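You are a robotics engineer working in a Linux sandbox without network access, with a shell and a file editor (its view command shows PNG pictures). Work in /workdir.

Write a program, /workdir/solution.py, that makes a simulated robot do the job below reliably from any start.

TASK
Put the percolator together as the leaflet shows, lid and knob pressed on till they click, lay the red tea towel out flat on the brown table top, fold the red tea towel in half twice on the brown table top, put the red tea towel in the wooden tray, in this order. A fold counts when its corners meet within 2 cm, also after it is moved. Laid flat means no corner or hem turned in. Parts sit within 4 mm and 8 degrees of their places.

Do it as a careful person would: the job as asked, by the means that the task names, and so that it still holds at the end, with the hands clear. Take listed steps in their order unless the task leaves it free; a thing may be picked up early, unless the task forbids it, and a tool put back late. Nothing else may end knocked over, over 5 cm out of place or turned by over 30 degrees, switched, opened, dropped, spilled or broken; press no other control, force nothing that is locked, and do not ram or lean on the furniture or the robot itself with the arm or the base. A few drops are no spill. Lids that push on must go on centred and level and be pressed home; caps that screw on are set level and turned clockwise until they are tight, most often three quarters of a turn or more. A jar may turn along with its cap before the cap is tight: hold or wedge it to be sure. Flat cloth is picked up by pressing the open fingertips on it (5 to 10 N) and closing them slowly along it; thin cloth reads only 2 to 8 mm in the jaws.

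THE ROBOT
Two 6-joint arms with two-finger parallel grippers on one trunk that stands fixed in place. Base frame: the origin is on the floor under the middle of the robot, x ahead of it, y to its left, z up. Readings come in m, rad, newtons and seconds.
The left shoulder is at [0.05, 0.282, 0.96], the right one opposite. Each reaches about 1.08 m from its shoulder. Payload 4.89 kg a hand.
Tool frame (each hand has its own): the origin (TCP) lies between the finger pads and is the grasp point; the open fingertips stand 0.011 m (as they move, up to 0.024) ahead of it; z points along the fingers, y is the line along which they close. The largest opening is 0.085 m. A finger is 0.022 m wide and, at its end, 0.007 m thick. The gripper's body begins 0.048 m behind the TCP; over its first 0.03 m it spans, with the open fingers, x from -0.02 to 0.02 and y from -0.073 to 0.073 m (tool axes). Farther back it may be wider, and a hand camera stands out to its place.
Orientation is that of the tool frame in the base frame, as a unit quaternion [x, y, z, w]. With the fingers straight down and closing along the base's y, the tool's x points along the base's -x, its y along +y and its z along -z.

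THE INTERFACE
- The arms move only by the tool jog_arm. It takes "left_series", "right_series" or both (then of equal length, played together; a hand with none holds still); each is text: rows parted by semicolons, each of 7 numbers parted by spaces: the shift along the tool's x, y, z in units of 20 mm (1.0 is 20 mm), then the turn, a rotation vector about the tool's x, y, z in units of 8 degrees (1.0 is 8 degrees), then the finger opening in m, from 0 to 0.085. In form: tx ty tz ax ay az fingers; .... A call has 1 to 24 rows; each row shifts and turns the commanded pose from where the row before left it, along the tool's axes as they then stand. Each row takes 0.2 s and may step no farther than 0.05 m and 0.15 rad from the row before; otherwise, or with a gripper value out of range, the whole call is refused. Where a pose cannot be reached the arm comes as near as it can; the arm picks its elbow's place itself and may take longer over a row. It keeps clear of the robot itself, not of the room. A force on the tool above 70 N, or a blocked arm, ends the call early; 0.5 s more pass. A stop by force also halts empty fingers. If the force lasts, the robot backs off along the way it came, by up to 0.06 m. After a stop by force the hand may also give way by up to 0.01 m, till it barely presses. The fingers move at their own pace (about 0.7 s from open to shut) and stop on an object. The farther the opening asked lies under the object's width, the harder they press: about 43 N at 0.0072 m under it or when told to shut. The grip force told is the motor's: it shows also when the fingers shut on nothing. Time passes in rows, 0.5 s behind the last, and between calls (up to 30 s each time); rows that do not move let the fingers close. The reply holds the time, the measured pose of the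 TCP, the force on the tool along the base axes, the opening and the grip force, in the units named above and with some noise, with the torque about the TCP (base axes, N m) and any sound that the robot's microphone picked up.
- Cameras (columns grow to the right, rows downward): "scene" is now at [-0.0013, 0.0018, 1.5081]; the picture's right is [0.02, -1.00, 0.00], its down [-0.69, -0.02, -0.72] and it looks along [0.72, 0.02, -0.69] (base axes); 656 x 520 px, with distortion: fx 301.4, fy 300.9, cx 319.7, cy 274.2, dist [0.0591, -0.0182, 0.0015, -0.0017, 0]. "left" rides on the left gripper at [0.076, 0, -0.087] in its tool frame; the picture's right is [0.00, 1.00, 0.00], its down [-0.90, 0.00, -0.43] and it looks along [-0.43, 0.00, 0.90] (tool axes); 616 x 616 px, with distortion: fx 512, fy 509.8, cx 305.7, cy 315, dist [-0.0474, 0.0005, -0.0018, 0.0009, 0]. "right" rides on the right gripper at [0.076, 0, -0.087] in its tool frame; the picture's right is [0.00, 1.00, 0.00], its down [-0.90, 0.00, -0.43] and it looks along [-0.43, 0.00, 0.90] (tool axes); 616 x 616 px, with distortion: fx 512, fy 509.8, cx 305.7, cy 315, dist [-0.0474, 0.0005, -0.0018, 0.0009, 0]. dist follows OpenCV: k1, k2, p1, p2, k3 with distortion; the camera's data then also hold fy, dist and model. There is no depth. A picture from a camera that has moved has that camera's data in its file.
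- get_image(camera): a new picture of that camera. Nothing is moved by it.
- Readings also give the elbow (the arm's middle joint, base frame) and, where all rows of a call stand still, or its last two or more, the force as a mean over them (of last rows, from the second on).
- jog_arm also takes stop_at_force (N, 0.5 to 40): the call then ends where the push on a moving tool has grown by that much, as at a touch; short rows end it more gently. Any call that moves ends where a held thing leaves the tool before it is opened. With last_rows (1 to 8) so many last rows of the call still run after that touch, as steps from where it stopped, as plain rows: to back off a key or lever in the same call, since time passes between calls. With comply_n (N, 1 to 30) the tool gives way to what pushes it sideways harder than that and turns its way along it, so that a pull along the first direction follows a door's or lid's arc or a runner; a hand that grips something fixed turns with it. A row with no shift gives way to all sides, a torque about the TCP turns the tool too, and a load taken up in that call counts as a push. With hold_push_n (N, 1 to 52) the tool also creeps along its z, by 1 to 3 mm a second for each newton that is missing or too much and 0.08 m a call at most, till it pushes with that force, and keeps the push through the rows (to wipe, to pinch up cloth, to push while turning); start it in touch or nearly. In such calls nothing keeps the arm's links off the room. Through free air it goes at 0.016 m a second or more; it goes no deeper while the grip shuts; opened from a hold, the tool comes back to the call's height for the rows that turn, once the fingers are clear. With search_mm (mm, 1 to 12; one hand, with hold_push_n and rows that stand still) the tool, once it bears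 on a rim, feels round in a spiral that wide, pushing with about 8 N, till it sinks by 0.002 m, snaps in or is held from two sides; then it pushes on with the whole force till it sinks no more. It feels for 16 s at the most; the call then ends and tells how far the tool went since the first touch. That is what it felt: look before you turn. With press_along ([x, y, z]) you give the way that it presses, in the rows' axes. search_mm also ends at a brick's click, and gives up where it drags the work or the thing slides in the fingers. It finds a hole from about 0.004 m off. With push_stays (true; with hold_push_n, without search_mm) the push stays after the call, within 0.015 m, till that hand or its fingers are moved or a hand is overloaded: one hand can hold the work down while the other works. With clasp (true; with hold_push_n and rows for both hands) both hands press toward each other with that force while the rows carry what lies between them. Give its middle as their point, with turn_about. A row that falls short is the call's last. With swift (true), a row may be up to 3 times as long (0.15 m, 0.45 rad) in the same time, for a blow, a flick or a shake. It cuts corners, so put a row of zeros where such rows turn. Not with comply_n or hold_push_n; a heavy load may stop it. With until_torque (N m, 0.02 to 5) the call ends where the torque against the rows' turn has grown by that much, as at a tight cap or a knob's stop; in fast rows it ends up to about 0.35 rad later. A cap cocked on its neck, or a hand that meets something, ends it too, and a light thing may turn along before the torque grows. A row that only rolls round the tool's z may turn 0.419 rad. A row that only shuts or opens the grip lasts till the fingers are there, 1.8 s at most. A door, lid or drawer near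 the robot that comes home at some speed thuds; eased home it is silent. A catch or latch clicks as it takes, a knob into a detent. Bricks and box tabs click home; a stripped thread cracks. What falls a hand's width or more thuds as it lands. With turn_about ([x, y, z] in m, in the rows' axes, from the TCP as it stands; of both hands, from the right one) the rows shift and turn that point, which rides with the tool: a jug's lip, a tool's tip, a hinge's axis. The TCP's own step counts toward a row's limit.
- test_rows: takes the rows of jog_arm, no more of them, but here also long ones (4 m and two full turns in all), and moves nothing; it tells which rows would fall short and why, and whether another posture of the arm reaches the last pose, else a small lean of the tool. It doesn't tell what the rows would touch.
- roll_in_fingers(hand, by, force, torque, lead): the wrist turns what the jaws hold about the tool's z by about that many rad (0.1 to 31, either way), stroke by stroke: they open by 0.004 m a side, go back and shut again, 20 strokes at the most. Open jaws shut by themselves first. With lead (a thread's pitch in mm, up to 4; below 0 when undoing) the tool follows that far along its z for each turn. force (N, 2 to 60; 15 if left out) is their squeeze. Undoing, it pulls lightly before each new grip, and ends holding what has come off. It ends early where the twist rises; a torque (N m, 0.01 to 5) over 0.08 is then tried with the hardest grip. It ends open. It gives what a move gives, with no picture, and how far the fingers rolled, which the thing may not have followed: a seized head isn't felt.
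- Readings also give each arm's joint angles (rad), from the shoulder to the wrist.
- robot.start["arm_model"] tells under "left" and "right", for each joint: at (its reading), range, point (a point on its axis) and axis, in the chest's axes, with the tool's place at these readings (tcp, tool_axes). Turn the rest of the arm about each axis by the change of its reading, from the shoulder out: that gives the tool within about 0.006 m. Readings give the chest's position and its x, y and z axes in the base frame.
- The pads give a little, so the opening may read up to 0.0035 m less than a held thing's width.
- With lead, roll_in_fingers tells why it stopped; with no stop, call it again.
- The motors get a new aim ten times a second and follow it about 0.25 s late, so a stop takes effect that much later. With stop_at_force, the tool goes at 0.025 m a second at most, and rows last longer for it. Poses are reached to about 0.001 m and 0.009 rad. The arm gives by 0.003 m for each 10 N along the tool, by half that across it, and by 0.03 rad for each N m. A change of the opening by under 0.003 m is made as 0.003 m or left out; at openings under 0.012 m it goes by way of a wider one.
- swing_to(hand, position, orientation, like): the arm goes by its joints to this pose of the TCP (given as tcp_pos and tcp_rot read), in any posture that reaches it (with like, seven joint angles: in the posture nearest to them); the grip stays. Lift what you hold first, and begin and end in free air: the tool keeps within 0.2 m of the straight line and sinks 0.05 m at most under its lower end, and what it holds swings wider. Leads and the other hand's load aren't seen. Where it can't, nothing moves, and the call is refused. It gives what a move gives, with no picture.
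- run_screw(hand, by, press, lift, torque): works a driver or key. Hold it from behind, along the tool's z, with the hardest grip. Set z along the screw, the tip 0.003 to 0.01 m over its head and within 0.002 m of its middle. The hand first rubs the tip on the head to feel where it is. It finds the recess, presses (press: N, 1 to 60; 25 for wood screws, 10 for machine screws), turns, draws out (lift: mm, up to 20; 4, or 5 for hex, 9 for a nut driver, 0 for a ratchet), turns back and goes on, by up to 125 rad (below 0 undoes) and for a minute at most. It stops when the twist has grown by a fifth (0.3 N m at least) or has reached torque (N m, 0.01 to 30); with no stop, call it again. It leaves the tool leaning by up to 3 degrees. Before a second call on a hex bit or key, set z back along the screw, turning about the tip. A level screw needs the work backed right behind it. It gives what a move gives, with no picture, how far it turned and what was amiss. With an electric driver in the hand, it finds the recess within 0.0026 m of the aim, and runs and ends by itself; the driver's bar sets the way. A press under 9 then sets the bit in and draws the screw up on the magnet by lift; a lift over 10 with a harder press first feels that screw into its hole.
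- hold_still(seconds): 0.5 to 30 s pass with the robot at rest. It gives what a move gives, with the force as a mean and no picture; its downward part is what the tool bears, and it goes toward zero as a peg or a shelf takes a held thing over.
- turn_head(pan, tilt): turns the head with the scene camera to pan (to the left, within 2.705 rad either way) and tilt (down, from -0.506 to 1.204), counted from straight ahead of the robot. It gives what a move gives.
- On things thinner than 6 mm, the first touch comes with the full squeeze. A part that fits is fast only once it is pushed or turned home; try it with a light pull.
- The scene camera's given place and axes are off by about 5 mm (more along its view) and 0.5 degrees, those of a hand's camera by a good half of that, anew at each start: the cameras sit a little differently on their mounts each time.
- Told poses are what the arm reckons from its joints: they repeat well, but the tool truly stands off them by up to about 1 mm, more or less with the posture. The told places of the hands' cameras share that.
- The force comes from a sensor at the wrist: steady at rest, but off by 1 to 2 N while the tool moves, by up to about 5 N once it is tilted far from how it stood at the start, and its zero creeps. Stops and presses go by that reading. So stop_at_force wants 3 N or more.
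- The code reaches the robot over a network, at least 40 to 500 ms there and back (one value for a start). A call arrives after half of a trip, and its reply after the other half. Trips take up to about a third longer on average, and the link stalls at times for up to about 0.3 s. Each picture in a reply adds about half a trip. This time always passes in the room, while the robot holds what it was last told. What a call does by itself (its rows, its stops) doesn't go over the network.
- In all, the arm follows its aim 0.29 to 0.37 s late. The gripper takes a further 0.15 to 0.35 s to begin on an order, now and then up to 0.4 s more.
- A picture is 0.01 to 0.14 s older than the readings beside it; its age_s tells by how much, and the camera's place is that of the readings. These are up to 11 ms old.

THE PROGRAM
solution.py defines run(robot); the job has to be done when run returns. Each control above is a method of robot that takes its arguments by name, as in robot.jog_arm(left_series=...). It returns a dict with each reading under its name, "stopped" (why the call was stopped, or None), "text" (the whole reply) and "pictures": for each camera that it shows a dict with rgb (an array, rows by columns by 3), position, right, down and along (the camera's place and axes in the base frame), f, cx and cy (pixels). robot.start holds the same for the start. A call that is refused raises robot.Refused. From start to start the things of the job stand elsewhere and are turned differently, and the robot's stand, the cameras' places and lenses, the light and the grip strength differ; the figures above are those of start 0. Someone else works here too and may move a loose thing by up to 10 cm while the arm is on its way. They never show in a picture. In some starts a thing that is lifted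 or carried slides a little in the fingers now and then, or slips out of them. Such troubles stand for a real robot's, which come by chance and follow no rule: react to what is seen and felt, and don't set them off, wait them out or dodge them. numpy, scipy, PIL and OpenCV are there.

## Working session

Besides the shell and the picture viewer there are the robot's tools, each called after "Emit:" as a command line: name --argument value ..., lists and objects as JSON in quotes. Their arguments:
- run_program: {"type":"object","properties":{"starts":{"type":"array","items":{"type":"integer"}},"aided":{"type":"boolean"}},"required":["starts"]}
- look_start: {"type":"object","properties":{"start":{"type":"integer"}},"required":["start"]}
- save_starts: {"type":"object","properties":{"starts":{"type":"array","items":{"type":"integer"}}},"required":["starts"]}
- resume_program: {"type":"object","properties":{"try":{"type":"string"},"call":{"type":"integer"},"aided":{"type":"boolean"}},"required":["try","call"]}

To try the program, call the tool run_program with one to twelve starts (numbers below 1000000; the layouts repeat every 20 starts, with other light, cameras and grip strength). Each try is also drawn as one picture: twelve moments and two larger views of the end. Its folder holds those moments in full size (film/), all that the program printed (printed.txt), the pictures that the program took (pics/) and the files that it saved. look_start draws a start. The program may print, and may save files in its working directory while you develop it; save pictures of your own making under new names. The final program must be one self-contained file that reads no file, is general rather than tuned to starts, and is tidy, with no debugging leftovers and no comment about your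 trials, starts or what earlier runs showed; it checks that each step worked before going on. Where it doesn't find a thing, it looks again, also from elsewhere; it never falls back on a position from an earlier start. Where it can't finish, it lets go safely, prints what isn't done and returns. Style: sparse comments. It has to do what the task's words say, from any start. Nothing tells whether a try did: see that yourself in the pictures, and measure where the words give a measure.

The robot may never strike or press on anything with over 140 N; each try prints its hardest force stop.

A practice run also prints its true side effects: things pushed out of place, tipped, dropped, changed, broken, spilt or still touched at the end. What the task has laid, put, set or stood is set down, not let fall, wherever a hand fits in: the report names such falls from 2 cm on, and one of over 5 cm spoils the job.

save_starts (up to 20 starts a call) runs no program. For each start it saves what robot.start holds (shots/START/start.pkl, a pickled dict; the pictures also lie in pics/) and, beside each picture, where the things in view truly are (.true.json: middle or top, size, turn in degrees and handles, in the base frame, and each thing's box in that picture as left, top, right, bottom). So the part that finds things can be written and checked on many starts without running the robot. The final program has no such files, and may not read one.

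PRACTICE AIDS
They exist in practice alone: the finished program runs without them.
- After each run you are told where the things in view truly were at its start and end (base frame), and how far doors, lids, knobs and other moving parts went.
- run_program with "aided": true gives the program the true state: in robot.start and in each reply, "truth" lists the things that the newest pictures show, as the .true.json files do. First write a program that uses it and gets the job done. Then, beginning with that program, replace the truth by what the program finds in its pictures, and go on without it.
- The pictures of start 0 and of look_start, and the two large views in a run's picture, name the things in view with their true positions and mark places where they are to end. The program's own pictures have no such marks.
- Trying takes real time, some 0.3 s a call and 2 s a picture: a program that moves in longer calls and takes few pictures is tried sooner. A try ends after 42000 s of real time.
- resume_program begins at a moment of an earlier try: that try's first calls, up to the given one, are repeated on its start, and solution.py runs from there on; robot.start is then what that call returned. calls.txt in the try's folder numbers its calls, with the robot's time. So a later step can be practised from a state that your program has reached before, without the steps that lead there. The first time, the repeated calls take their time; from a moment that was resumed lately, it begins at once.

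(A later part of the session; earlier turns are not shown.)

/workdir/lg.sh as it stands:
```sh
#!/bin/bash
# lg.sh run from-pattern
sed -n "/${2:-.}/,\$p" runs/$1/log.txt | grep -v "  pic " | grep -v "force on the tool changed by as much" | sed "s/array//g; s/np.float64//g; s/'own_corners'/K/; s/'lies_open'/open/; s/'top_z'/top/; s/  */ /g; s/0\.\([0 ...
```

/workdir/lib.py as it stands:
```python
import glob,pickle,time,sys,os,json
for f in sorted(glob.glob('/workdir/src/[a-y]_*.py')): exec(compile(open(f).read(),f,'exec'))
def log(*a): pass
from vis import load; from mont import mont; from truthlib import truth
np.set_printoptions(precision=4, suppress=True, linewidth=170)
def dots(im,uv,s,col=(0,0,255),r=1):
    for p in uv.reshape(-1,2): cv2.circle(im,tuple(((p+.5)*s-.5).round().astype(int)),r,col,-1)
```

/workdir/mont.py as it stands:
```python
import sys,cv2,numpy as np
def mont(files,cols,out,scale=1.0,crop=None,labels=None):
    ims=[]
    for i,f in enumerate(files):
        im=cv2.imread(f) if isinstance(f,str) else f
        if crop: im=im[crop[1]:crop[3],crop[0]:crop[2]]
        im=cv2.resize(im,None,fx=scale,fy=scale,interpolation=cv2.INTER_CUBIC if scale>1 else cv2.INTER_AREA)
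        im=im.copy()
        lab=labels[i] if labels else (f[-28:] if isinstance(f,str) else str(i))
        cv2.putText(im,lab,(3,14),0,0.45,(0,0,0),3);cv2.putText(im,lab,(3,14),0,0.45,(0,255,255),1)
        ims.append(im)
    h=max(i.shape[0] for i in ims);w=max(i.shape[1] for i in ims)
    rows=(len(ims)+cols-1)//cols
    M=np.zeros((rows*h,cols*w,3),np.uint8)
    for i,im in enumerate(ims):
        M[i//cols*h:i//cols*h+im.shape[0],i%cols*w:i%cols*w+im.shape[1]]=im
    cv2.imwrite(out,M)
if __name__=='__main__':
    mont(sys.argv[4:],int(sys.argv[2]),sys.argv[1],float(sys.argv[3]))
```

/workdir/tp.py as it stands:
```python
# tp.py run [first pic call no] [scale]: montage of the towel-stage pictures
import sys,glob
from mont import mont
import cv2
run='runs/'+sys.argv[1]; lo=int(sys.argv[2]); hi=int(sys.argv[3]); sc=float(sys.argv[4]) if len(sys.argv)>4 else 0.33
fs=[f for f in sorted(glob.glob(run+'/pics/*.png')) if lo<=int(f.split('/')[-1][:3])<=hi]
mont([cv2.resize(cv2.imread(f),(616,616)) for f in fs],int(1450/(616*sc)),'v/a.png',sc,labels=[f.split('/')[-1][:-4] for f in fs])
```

```bash
cd /workdir && python3 tp.py 024_start55 248 308 0.39
```

```text
(no output)
```

View /workdir/v/a.png

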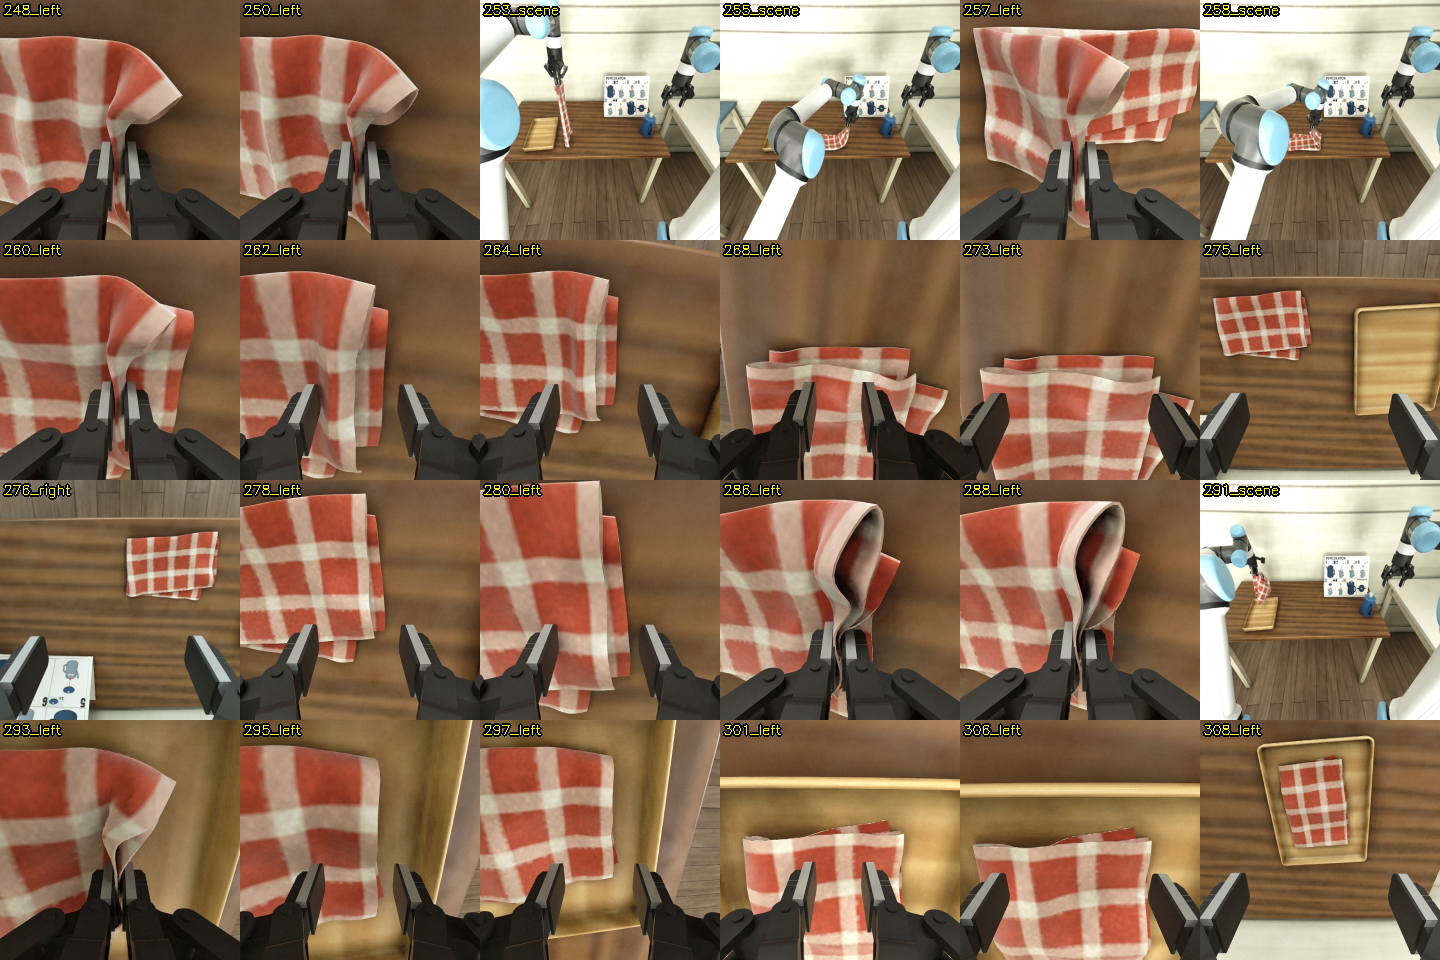

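```bash
cd /workdir && ./lg.sh 023_start55 . 260 | head -30; ls runs/023_start55/pics/*.png | xargs -n1 basename | tr '\n' ' '; python3 tp.py 023_start55 246 275 0.47
```

```text
357.1 sight True [.715 .032] [([.641, .237], 91, (0.76)), ([.643, -.175], 86, (0.57)), ([.774, .243], 93, (0.57)), ([0.78, -.179], 84, (0.5))] {K: [[.773, -.176, .752], [.771, -.174, .741], [.771, .243, .741], [.773, .237, .741]], open: 0.52, top: .756}
361.3 moved? 0.0 0.1 0.36 10845 1705
363.8 over [(([ .712, -.156, .767]), 52.4, ([-0., 0., 1.]))] {K: [[.773, -.176, .752], [.771, -.174, .741], [.771, .243, .741], [.773, .237, .741]], open: 0.52, top: .756} MEET [ 6 11 411 413 417 419]
369.4 level [(2.0)] [(0.4)]
376.9 shut [(([ .712, -.138, .765]), 5.6, ([-1., -5., 14.]))] {K: [[.743, -.142, .789], [.741, -.156, .758], [.774, .234, .741], [.775, .228, .741]], open: 0.46, top: .789} MEET [ 6 34 374 380 386 392]
379.4 lifted [(([ .711, -.135 , .771 ]), 3.2, ([ 0., 1., -0.]))] {K: [[.757, -.139, .781], [.754, -.138, .762], [.774, .234, .741], [.775, .228, .741]], open: 0.46, top: .781} MEET [ 6 19 367 370 373 376]
384.6 arc [(([.712, .041, .879]), 2.8)] {K: [[.763, .049, .883], [.756, .037, 0.87], [.774, .234, .741], [.775, .228, .741]], open: 0.32, top: .885} MEET [ 6 19 229 231 233 236]
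388.7 down [(([.710, .208, .774]), 3.2, ([-1., -4., 3.]))] {K: [[.758, 0.22, .769], [.754, .202, .762], [.774, .234, .741], [.776, .228, .741]], open: 0.26, top: 0.8} MEET [ 6 20 34 35 40 43]
391.0 opened [(([.710, .189, .785]), 45.6, ([ 1., -1., 0.]))] {K: [[.759, .233, .763], [.757, .207, .767], [.774, .234, .741], [.776, .229, .741]], open: 0.26, top: .773} MEET [ 5 26 27 28 39 41]
397.0 sight True [.710 .129] [([.641, .231], 94, (0.63)), ([.643, .026], 97, (0.52)), ([.786, .029], 87, (0.39)), ([.776, .236], 89, (-0.28))] {K: [[0.76, .238, .753], [.755, .212, .766], [.774, .234, .741], [.776, .229, .741]], open: 0.26, top: 0.77}
401.5 moved? 0.0 0.09 0.32 12629 1351
404.0 over [(([0.71 , .215, .768]), 52.4, ([ 0., -1., 1.]))] {K: [[.761, .235, .757], [.752, .208, .766], [.774, .234, .741], [.776, .229, .741]], open: 0.26, top: .777} MEET [ 5 21 23 30 41 42]
409.6 level [(4.7)] [(0.6)]
417.7 shut [(([.710, .198, .765]), 4.0, ([-1., 3., 14.]))] {K: [[.745, .215, .749], [.735, .176, .771], [.738, .222, .741], [.741, .218, .743]], open: 0.22, top: 0.78} MEET [ 5 8 13 46 51 55]
419.6 lifted [(([.709, .197, .774]), 4.0, ([ 0., -1., 0.]))] {K: [[.752, .216, 0.76], [.733, .174, .778], [.742, .222, .747], [.744, .218, .748]], open: 0.23, top: .778} MEET [ 5 15 17 49 54 58]
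426.7 hung [(([.898, .438, .988]), 4.0)] {K: [[.876, .477, .975], [.925, .455, .982], [.873, .473, 0.96], [.875, .477, .964]], open: 0.08, top: .994} MEET [ 6 11 16 54 58 59]
431.8 down [(([.746, .429, .781]), 3.6, ([-0., 0., 2.]))] {K: [[.722, .469, .783], [.768, 0.45, .771], [.717, .474, .764], [.717, .475, .766]], open: 0.23, top: 0.79} MEET [ 2 19 20 51 57 57]
434.1 opened [(([.728, .427, .783]), 35.2, ([0., 0., 1.]))] {K: [[.699, .479, .753], [.756, .458, .779], [.705, .472, .745], [.707, .476, .745]], open: 0.25, top: .782} MEET [ 4 12 12 62 63 66]
440.6 end [(([.702, .430, 1.1002]), 85.2, ([-0., -0., -1.]))] {K: [[.699, .479, .752], [.745, 0.48, .778], [.705, .473, .745], [.707, .476, .745]], open: 0.25, top: 0.78} MEET [ 4 11 11 50 52 53]
237_left.png 238_right.png 240_left.png 242_left.png 248_left.png 250_left.png 253_scene.png 255_left.png 257_left.png 260_left.png 261_right.png 263_left.png 265_left.png 271_left.png 273_left.png 276_scene.png 278_left.png 280_left.png 283_left.png 
```

View /workdir/v/a.png

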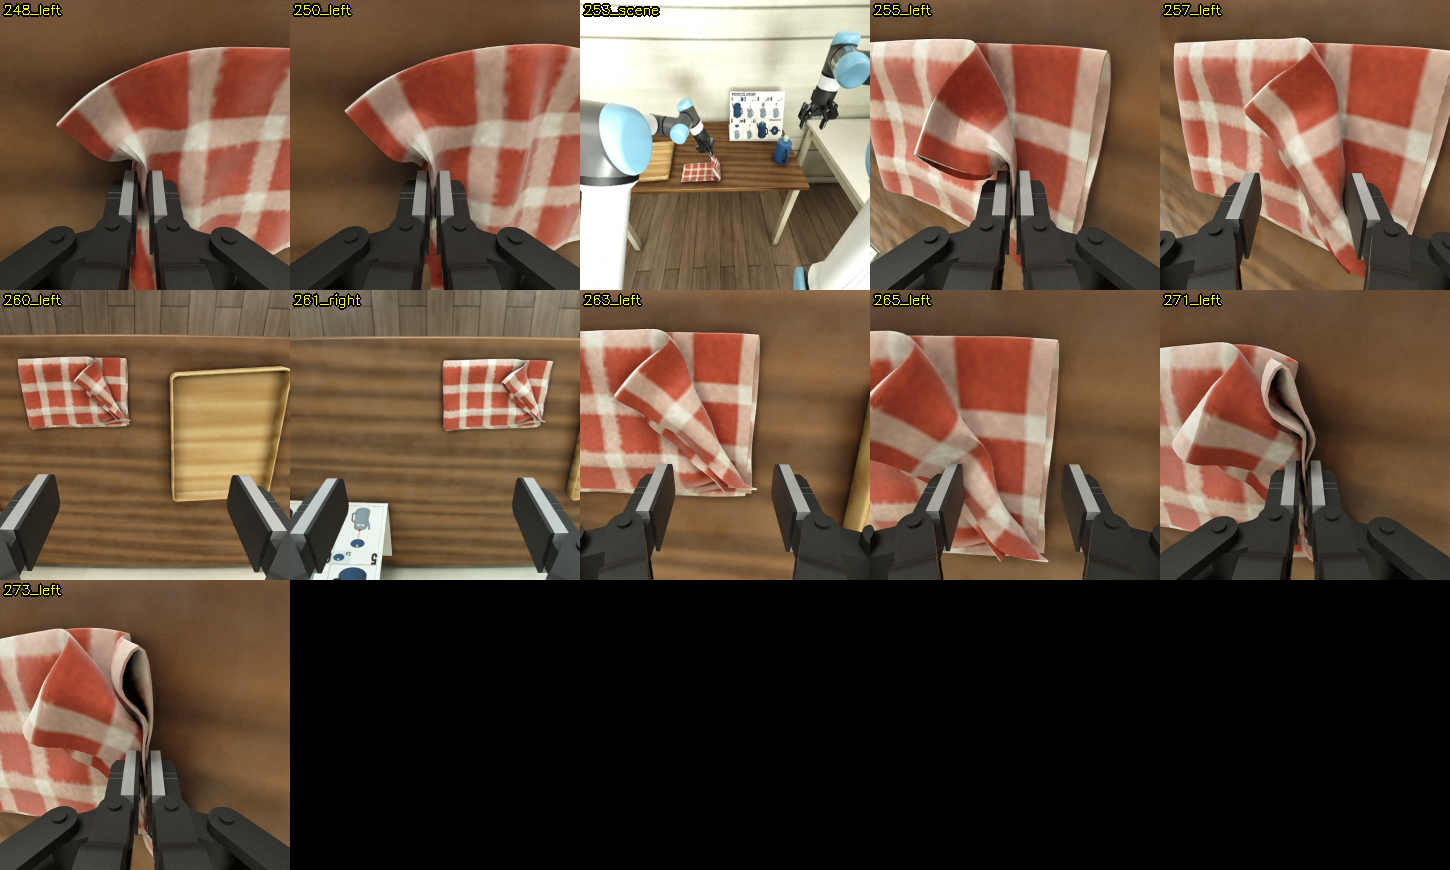

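```bash
cd /workdir && cat t10.py | head -40; sed -n 1,80p dev/x3.py; grep -h "!!" runs/01[3-7]_start55/log.txt | grep -v "force on the tool changed" | cut -c1-220 | head -20
```

```text
exec(open('lib.py').read())
st=pickle.load(open('shots/15/start.pkl','rb'))
class R0: start=st
rig=Rig(R0); L,R=rig.left,rig.right
pot=Assembly(rig); pot.places[POT.name]=at((0.85,-0.40)); pot.spout=90; pot.done=list(PARTS)
def towel_for(n):
    t=Towel(rig,pot.pot_posts()); T=truth(n)['wooden tray inside']; t.tray=Oblong(np.array(T['top'][:2]),toward(T['yaw']+90),*TRAY); return t
def lean(p): return p and (round(np.degrees(np.arccos(min(1,-p.R[2,2])))),round(heading(p.R[:2,0])))
if __name__=='__main__':
  for n in range(20):
    t=towel_for(n); length=0.42; mid=min(0.03,t.room(0.84)[1]-0.02-length/2); out=[]
    for hem,inw,k in(((0.712,mid-length/2),(0,1.),2),((0.712,mid+length/2),(0,-1.),4)):
        try: out.append(lean(t.scoop(L,np.array(hem),np.array(inw),k)))
        except Again: out.append(None)
    T=trailing(tool(),Y[:2],35); e=on_tips((0.712,mid+length/2-FLAP),T,0.009)
    print(n,np.round(t.room(),3),np.round(t.room(0.84),3),round(mid,3),out,round(clearance(e,T,0.0,[(*p,0.002,0.03) for p in t.rim()]),3))
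def shot(rig, what, hands):
    for h in hands: h.look()
    log(what, [(h.pos, round(h.width, 4), h.force) for h in hands], TRUTH("red tea towel"))

def pinch2(self, pinches, push=7):
    rig = self.rig
    self.fly({hand: (on_tips(p.spot - p.sweep, p.R, 0.04, p.span), p.R, p.span) for hand, p in pinches.items()})
    rig.glide({hand: [(on_tips(p.spot - p.sweep, p.R, 0.004, p.span), p.R)] for hand, p in pinches.items()}, speed=0.05)
    shares = np.r_[0, 0, 0, 0, np.linspace(0, 1, 10)[1:], 1, 1]
    rig.play({hand: [(hand.pos + flat3(p.sweep) * max(0, s - 0.2 * (s < 1)), p.R, p.span * (1 - s)) for s in shares] for hand, p in pinches.items()}, hold_push_n=push)
    log('pinched', [(h.pos, h.force) for h in pinches])
    rig.glide({hand: [(hand.pos + UP * 0.009, None, 0)] for hand in pinches}, speed=0.05, ease=0.2)
    shot(rig, 'lifted', pinches)
    return self.holding(pinches)

def drape(self, hands, ends, way, drop, upright, lean=25, drag=0.05, stretch=False, floor=0.004, flap=False):
    rig = self.rig
    def tipped(hand, a): return turn(flat3(left_of(way)), a) @ upright[hand]
    def place(hand, back, height): return at(ends[hand] - way * back, height)
    run = drop - 0.03 + drag
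    rig.glide({h: [(h.pos + UP * 0.04,), (at((h.pos[:2] + place(h, run, 0)[:2]) / 2, drop + 0.07), tipped(h, lean / 3)), (place(h, run, drop + 0.06), tipped(h, lean))] for h in hands}, speed=0.15)
    rig.wait(); rig.scene()
    log('hung', [(h.pos, h.width, h.force) for h in hands], TRUTH("red tea towel"))
    if stretch:
        rig.glide({h: [(h.pos + Y * h.side * 0.07,)] for h in hands}, speed=0.01, ease=0, stop_at_force=4)
        rig.scene()
        log('taut', [(h.pos, h.width, h.force) for h in hands], TRUTH("red tea towel"))
        rig.wait()
        log('taut', [(h.pos, h.width, h.force) for h in hands])
        ends = {h: np.array([ends[h][0], h.pos[1]]) for h in hands}
    if flap:
        rig.glide({h: [(place(h, run - 0.015, drop + 0.015),), (place(h, drag - 0.01, 0.065), tipped(h, 0)), (place(h, -0.012, 0.052), tipped(h, -20))] for h in hands}, speed=0.12)
        shot(rig, 'low', hands)
        rig.glide({h: [(place(h, 0.008, 0.03), tipped(h, -15)), (on_tips(ends[h] - 0.006 * way, upright[h], floor), upright[h])] for h in hands}, speed=0.05)
    else: rig.glide({h: [(place(h, run - 0.015, drop + 0.015),), (place(h, drag, 0.055), tipped(h, lean * 0.7)), (on_tips(ends[h], upright[h], floor), upright[h])] for h in hands}, speed=0.12)
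    shot(rig, 'down', hands)

def run(robot):
    rig, pot, towel = resumed(robot)
    L, R = hands = rig.left, rig.right
    sight = towel.survey()
    pair = towel.pairs(sight._replace(tips=TRUE_TIPS(sight.tips)))
    if len(pinch2(towel, pair[0])) < 2: return
    mid = towel.lane(0.45)
    drape(towel, hands, {h: np.array([0.72, mid + h.side * 0.15]) for h in hands}, -X[:2], 0.235, {h: tool(0, 0, -90 * np.sign(h.R[1, 0])) for h in hands}, 30, drag=0.03, stretch=True, flap=True)
    shares = np.r_[0, 0, 0, np.linspace(0, 1, 8)[1:], 1, 1]
    rig.play({h: [(h.pos - X * 0.024 * s, h.R, 0.044 * s) for s in shares] for h in hands}, hold_push_n=4)
    shot(rig, 'opened', hands)
    rig.play({h: [(h.pos + (Y * h.side * 0.003 - X * 0.03) * s, h.R, 0.044) for s in (0, 0, .2, .4, .6, .8, 1)] for h in hands}, hold_push_n=4)
    shot(rig, 'smoothed', hands)
    rig.glide({h: [(h.pos + UP * 0.04,)] for h in hands}, speed=0.06)
    sight = towel.survey(); log('FLAT', bool(towel.flat_corners(sight)))
    s = oblong(sight.mask); along = s.along * np.sign(s.along[1])
    pinches = {h: towel.aim(h, s.centre + h.side * along * (s.length / 2 - 0.028), np.zeros(2), (h.side * along,)) for h in hands}
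    if len(pinch2(towel, pinches)) < 2: return
    gap = s.length - 0.054
    drape(towel, hands, {h: np.array([0.83, mid + h.side * gap / 2]) for h in hands}, X[:2], s.width / 2, {h: facing((0, h.side)) for h in hands}, 15, floor=0.008)
    rig.play({h: [(h.pos + X * 0.015 * k, h.R, 0.03 * k) for k in (0.3, 0.6, 1, 1)] for h in hands})
    rig.glide({h: [(h.pos + UP * 0.04,)] for h in hands}, speed=0.06)
    sight = towel.survey(); towel.flat_corners(sight)
    s = oblong(sight.mask); along = s.along * np.sign(s.along[1]); across = left_of(along)
    def test(h, inset, span, sweep, push, side=0.025):
        inward = -h.side * along
        start = s.centre - inward * (s.length / 2 - inset - span / 2) + across * (s.width / 2 - side)
        p = towel.aim(h, start + inward * sweep * span / 2, inward * sweep * span / 2, (across,), span)
        log('TEST', inset, span, sweep, push)
        pinch2(towel, {h: p}, push)
        low = h.pos
        h.move((low + UP * 0.07 + flat3(inward) * 0.02,), speed=0.1)
        shot(rig, 'up', [h])
        h.move((low - UP * 0.003 - flat3(inward) * 0.004,), speed=0.06)
        h.move((low - UP * 0.003,), speed=0.06)
        rig.play({h: [(h.pos - flat3(p.sweep) * k, h.R, span * k) for k in (0.3, 0.6, 1, 1)]})
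        h.shift(UP * 0.05)
    test(L, 0.012, 0.044, 1, 10)
    test(R, -0.004, 0.044, 1, 7)
    towel.survey()
326.3   !! 38 ['stopped in row 9 (left hand): the held thing left the tool; the commanded pose is now the measured one']
331.2   !! 42 ['left hand out of reach, approached as far as the arm can: row 8 (row 8: joint 3 at its end (1 is at the shoulder); short by 0.018 m and 0.017 rad)']
349.0   !! 55 ['right hand out of reach, approached as far as the arm can: row 12 (row 12: joint 3 at its end (1 is at the shoulder); short by 0.013 m and 0.07 rad)']
352.3   !! 56 ['right hand out of reach, approached as far as the arm can: row 12 (row 12: joint 3 at its end (1 is at the shoulder); short by 0.01 m and 0.017 rad)']
353.8   !! 59 ['right hand out of reach, approached as far as the arm can: row 1 (row 1: joint 3 at its end (1 is at the shoulder); short by 0.0 m and 0.017 rad)']
356.7   !! 63 ['right hand out of reach, approached as far as the arm can: row 1 (row 1: joint 3 at its end (1 is at the shoulder); short by 0.007 m and 0.0 rad)']
380.1   !! 76 ['left hand out of reach, approached as far as the arm can: row 6 (row 6: joint 6 at its end (1 is at the shoulder); short by 0.008 m and 0.087 rad)']
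381.2   !! 77 ['left hand out of reach, approached as far as the arm can: row 1 (row 1: joint 6 at its end (1 is at the shoulder); short by 0.011 m and 0.14 rad)']
383.6   !! 80 ['left hand out of reach, approached as far as the arm can: row 1 (row 1: joint 6 at its end (1 is at the shoulder); short by 0.003 m and 0.017 rad)']
384.7   !! 81 ['left hand out of reach, approached as far as the arm can: row 1 (row 1: joint 6 at its end (1 is at the shoulder); short by 0.013 m and 0.105 rad)']
391.4   !! 86 ['left hand out of reach, approached as far as the arm can: row 1 (row 1: joint 6 at its end (1 is at the shoulder); short by 0.006 m and 0.035 rad)']
```

```bash
cd /workdir && sed -n 1,136p dev/x5.py | cut -c1-200 | tail -75; ./lg.sh 017_start55 . 230 | tail -32
```

```text
    hang(rig, ends, upright, way, drop + 0.02, drop, 25)
    sweep(rig, ends, upright, way, [(drop + 0.005, drop + 0.01, 25), (0.04, 0.035, 15), (0, 0.008, 0)], speed=0.12)
    shot(rig, 'down', hands)
    let_off(rig, hands, way, 0.03)

def scoop(edge, inward, camera, lean=0, span=0.05):
    return Pinch(edge + (span - 0.005) * inward, span / 2 * inward, trailing(facing(camera, lean), -inward, 4), span)

def fold2(towel, s):
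    rig = towel.rig; L, R = hands = towel.hands
    way = -s.along * np.sign(s.along[0]); left = -left_of(way)
    pinches = {h: scoop(s.centre - way * s.length / 2 + left * h.side * (s.width / 2 - (0.03 if h is L else 0.022)), way, left * h.side, 15 * (h is L)) for h in hands}
    if len(pinch2(towel, pinches, 6)) < 2: return
    travel = s.length - 0.09
    ends = {h: p.spot + way * travel for h, p in pinches.items()}
    upright = {h: facing(left * h.side, 15 * (h is L)) for h in hands}
    sweep(rig, ends, upright, way, [(travel - 0.012, 0.04, 5), (0.65 * travel, 0.075, 20), (0.4 * travel, 0.075, 35)], speed=0.1)
    shot(rig, 'arc', hands)
    sweep(rig, ends, upright, way, [(0.02, 0.03, 50), (0, 0.008, 50)], speed=0.08)
    shot(rig, 'down', hands)
    let_off(rig, hands, -way, 0.045, 0.06)

def carry(towel, s):
    rig = towel.rig; L = rig.left
    along = s.along * np.sign(s.along[1]); inward = left_of(along)
    p = scoop(s.centre - inward * s.width / 2, inward, along)
    if not pinch2(towel, {L: p}, 6): return
    tray = towel.tray; ahead = tray.along * np.sign(tray.along[0]); way = left_of(ahead)
    ends = {L: tray.centre + way * (s.width / 2 - 0.045)}; upright = {L: facing(-ahead)}; drop = s.width - 0.045
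    hang(rig, ends, upright, way, drop + 0.015, drop + 0.015, 25)
    sweep(rig, ends, upright, way, [(drop + 0.01, drop + 0.015, 25), (0.025, 0.04, 5), (0, 0.014, -10)], speed=0.08)
    shot(rig, 'down', [L])
    let_off(rig, [L], way, 0.035, 0.06)
    towel.fly({L: (at((min(tray.centre[0] - 0.1, 0.76), tray.centre[1]), 0.36), tool(0, 8), OPEN)})
    shot(rig, 'end', [L])
def test(towel, h, edge, inward, camera, a, tilt, push, level=False, span=None):
    rig = towel.rig
    span = span or a + 0.008
    inward, edge = np.array(inward, float), np.array(edge)
    R = trailing(facing(camera), -inward, tilt); spot = edge + a * inward; mid = spot - inward * span / 2
    log('TEST', h.name, edge, 'a', a, 'tilt', tilt, 'push', push)
    h.move((at(h.pos, 0.12),), (on_tips(mid, R, 0.1, span), R, span), (on_tips(mid, R, 0.02, span),))
    h.move((on_tips(mid, R, 0.005, span),), speed=0.05)
    h.look()
    m0, f0 = h.reading('moment'), h.force
    for k in range(4):
        R = trailing(facing(camera), -inward, tilt)
        rig.play({h: [(on_tips(mid, R, 0, span) * [1, 1, 0] + UP * h.pos[2], R, span)] * 5}, hold_push_n=push)
        m, f = h.reading('moment') - m0, h.force - f0
        lever = (-m[:2] @ left_of(inward) + 0.022 * -(f[:2] @ inward)) / f[2]
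        log(' press', tilt, h.pos, f, m, 'lever', round(lever * 1000, 1))
        if not level or abs(lever) < 0.3 * span: break
        tilt -= 2.5 * np.sign(lever)
    start = h.pos
    shares = np.r_[0, np.linspace(0, 1, 11)[1:], 1, 1]
    rig.play({h: [(start + flat3(inward) * span / 2 * max(0, s - 0.2 * (s < 1)), R, span * (1 - s)) for s in shares]}, hold_push_n=push)
    low = h.pos
    h.move((low + UP * 0.009, None, 0), speed=0.05, ease=0.2)
    shot(rig, ' lifted', [h])
    h.move((low + UP * 0.06 + flat3(inward) * 0.015,), speed=0.1)
    shot(rig, ' up', [h])
    h.move((low + UP * 0.004 - flat3(inward) * 0.004,), speed=0.06)
    let_off(rig, [h], -inward, 0.04)

def run(robot):
    rig, pot, towel = resumed(robot)
    L, R = towel.hands
    sight = towel.survey()
    test(towel, L, (0.785, 0.205), (0, -1), (-1, 0), 0.045, 3, 7, True)
    test(towel, R, (0.785, -0.207), (0, 1), (-1, 0), 0.024, 3, 7, True)
    towel.survey()
    test(towel, L, (0.846, 0.07), (-1, 0), (0, 1), 0.022, 0, 7)
    towel.survey()
    test(towel, R, (0.698, -0.05), (1, 0), (0, -1), 0.03, 3, 7, True)
    towel.survey()
307.1 flat? Oblong(centre=([.797, .005]), along=([-.012, .999]), length=(.421), width=(.276)) .960
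313.2 over [(([.906, .006, .767]), 44.0, ([-0.9, -0.3, 0.5])), (([.681, .004, .767]), 44.4, ([ 0.7, -0.1, 0.2]))] {K: [[.931, -.201, .752], [.663, -0.2, .742], [.656, .212, .741], [.922, 0.21, .741]], open: 0.98, top: .752}
316.2 rock [(6, (766.9), (6.8), (-.396)), (6, (766.7), (7.4), (-.180))]
318.6 rock [(-6, (766.4), (7.3), (.300)), (-6, (766.7), (7.3), (.243))]
320.5 rock [((-0.5), (765.0), (7.0), (.135)), ((-0.0), (765.2), (7.3), (.192))]
326.3 !! 38 ['stopped in row 9 (left hand): the held thing left the tool; the commanded pose is now the measured one']
328.3 lifted [(([.904, .008, .775]), 2.0, ([-0.7, -0.7, -0.7])), (([0.68 , .004, .775]), 2.4, ([ 0.1, 0.6, -0.4]))] {K: [[.934, -.178, 0.75], [.661, -.182, .742], [.649, .194, .741], [.922, .198, .741]], open: 0.91, top: .768}
331.2 !! 42 ['left hand out of reach, approached as far as the arm can: row 8 (row 8: joint 3 at its end (1 is at the shoulder); short by .018 m and .017 rad)']
332.4 hung [(([ .670, -.053, .974]), 2.4), (([ .894, -.044, .958]), 2.0)] {K: [[0.91, -0.07, .746], [.648, -.082, .763], [.636, -.038, .763], [0.9, -.045, .742]], open: 0.1, top: .966}
336.6 down [(([.876, .080, .773]), 2.0, ([-0.1, -0.6, -0.5])), (([.650, .079, .773]), 2.4, ([ 0.2, 0.1, -0.1]))] {K: [[.905, -.109, .755], [.632, -0.11, .757], [.634, -.109, .754], [.887, -.077, .741]], open: 0.47, top: .766}
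339.2 opened [(([.875, .095, .773]), 30.0, ([-0.3, -0.5, 0. ])), (([.651, .094, .773]), 30.0, ([ 0. , 0. , -0.1]))] {K: [[.905, -.109, .755], [.632, -0.11, .757], [.634, -.109, .754], [.887, -.077, .741]], open: 0.5, top: .757}
345.0 sight True [ .769 -.008] [([.631, .094], 93, (0.72)), ([0.91, .095], 84, (0.62)), ([.912, -.107], 82, (0.35)), ([.631, -.111], 94, (0.27))] {K: [[.905, -.109, .755], [.632, -0.11, .757], [.634, -.109, .754], [.887, -.077, .7
345.0 flat? Oblong(centre=([ .771 , -.008]), along=([1. , .005]), length=(.280), width=(.210)) .966
349.0 !! 55 ['right hand out of reach, approached as far as the arm can: row 12 (row 12: joint 3 at its end (1 is at the shoulder); short by .013 m and 0.07 rad)']
352.3 !! 56 ['right hand out of reach, approached as far as the arm can: row 12 (row 12: joint 3 at its end (1 is at the shoulder); short by 0.01 m and .017 rad)']
352.3 over [(([.891, .074, .806]), 52.4, ([-1.2, -0.4, 0.9])), (([ .885, -.095, .817]), 52.4, ([0. , 0.1, 0.2]))] {K: [[.905, -.109, .755], [.632, -0.11, .757], [.634, -.109, .754], [.887, -.077, .741]], open: 0.5, top: .757}
353.8 !! 59 ['right hand out of reach, approached as far as the arm can: row 1 (row 1: joint 3 at its end (1 is at the shoulder); short by 0.0 m and .017 rad)']
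355.2 lifted [(([.890, .074, .812]), 0.0, ([-1.1, 0.2, 0.2])), (([ .882, -.095, .823]), 0.0, ([-0.3, -0.3, 0. ]))] {K: [[.905, -.109, .755], [.632, -0.11, .757], [.634, -.109, .754], [.887, -.077, .741]], open: 0.5, top: .757}
356.7 !! 63 ['right hand out of reach, approached as far as the arm can: row 1 (row 1: joint 3 at its end (1 is at the shoulder); short by .007 m and 0.0 rad)']
361.1 sight True [ .769 -.008] [([.632, .095], 90, (0.77)), ([0.91, .095], 82, (0.58)), ([.632, -0.11], 96, (0.37)), ([.914, -.107], 81, (0.3))] {K: [[.905, -.109, .755], [.632, -0.11, .757], [.634, -.109, .754], [.887, -.077, .74
361.1 flat? Oblong(centre=([ .771 , -.007]), along=([.999, .015]), length=(.281), width=(.211)) .961
371.0 over [(([ .772, -.098, 0.77 ]), 52.0, ([0.1, 0.8, 1.1]))] {K: [[.905, -.109, .755], [.632, -0.11, .757], [.634, -.109, .754], [.887, -.077, .741]], open: 0.5, top: .757}
377.8 lifted [(([ .772, -.071, .775]), 1.6, ([-0.3, 1.4, 2.9]))] {K: [[.893, -.106, .758], [.643, -0.11, .747], [.636, -.109, .745], [.887, -.084, .741]], open: 0.47, top: .769}
380.1 !! 76 ['left hand out of reach, approached as far as the arm can: row 6 (row 6: joint 6 at its end (1 is at the shoulder); short by .008 m and .087 rad)']
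381.2 !! 77 ['left hand out of reach, approached as far as the arm can: row 1 (row 1: joint 6 at its end (1 is at the shoulder); short by .011 m and 0.14 rad)']
382.3 hung [(([ .773, -.046, .837]), 1.6)] {K: [[0.88, -.103, .767], [.683, -.098, .752], [.635, -.109, .745], [.887, -.084, .741]], open: 0.46, top: .821}
383.6 !! 80 ['left hand out of reach, approached as far as the arm can: row 1 (row 1: joint 6 at its end (1 is at the shoulder); short by .003 m and .017 rad)']
384.7 !! 81 ['left hand out of reach, approached as far as the arm can: row 1 (row 1: joint 6 at its end (1 is at the shoulder); short by .013 m and .105 rad)']
384.7 down [(([ .771, -.048, .839]), 1.6, ([-0.5, 0.6, -0.2]))] {K: [[.879, -.103, .767], [.682, -.098, .752], [.635, -.109, .745], [.887, -.084, .741]], open: 0.46, top: .823}
387.1 opened [(([ .777, -.034, .841]), 35.6, ([ 0.1, -0.1, 0.5]))] {K: [[0.88, -.101, .769], [0.68, -.098, .757], [.634, -.109, .746], [.889, -.083, .741]], open: 0.47, top: .784}
391.4 !! 86 ['left hand out of reach, approached as far as the arm can: row 1 (row 1: joint 6 at its end (1 is at the shoulder); short by .006 m and .035 rad)']
391.4 end [(([ .773, -.042, .901]), 85.2, ([-0.7, 1.2, -0.1]))] {K: [[0.88, -.101, .769], [0.68, -.098, .757], [.634, -.109, .746], [.889, -.083, .741]], open: 0.47, top: .784}
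```

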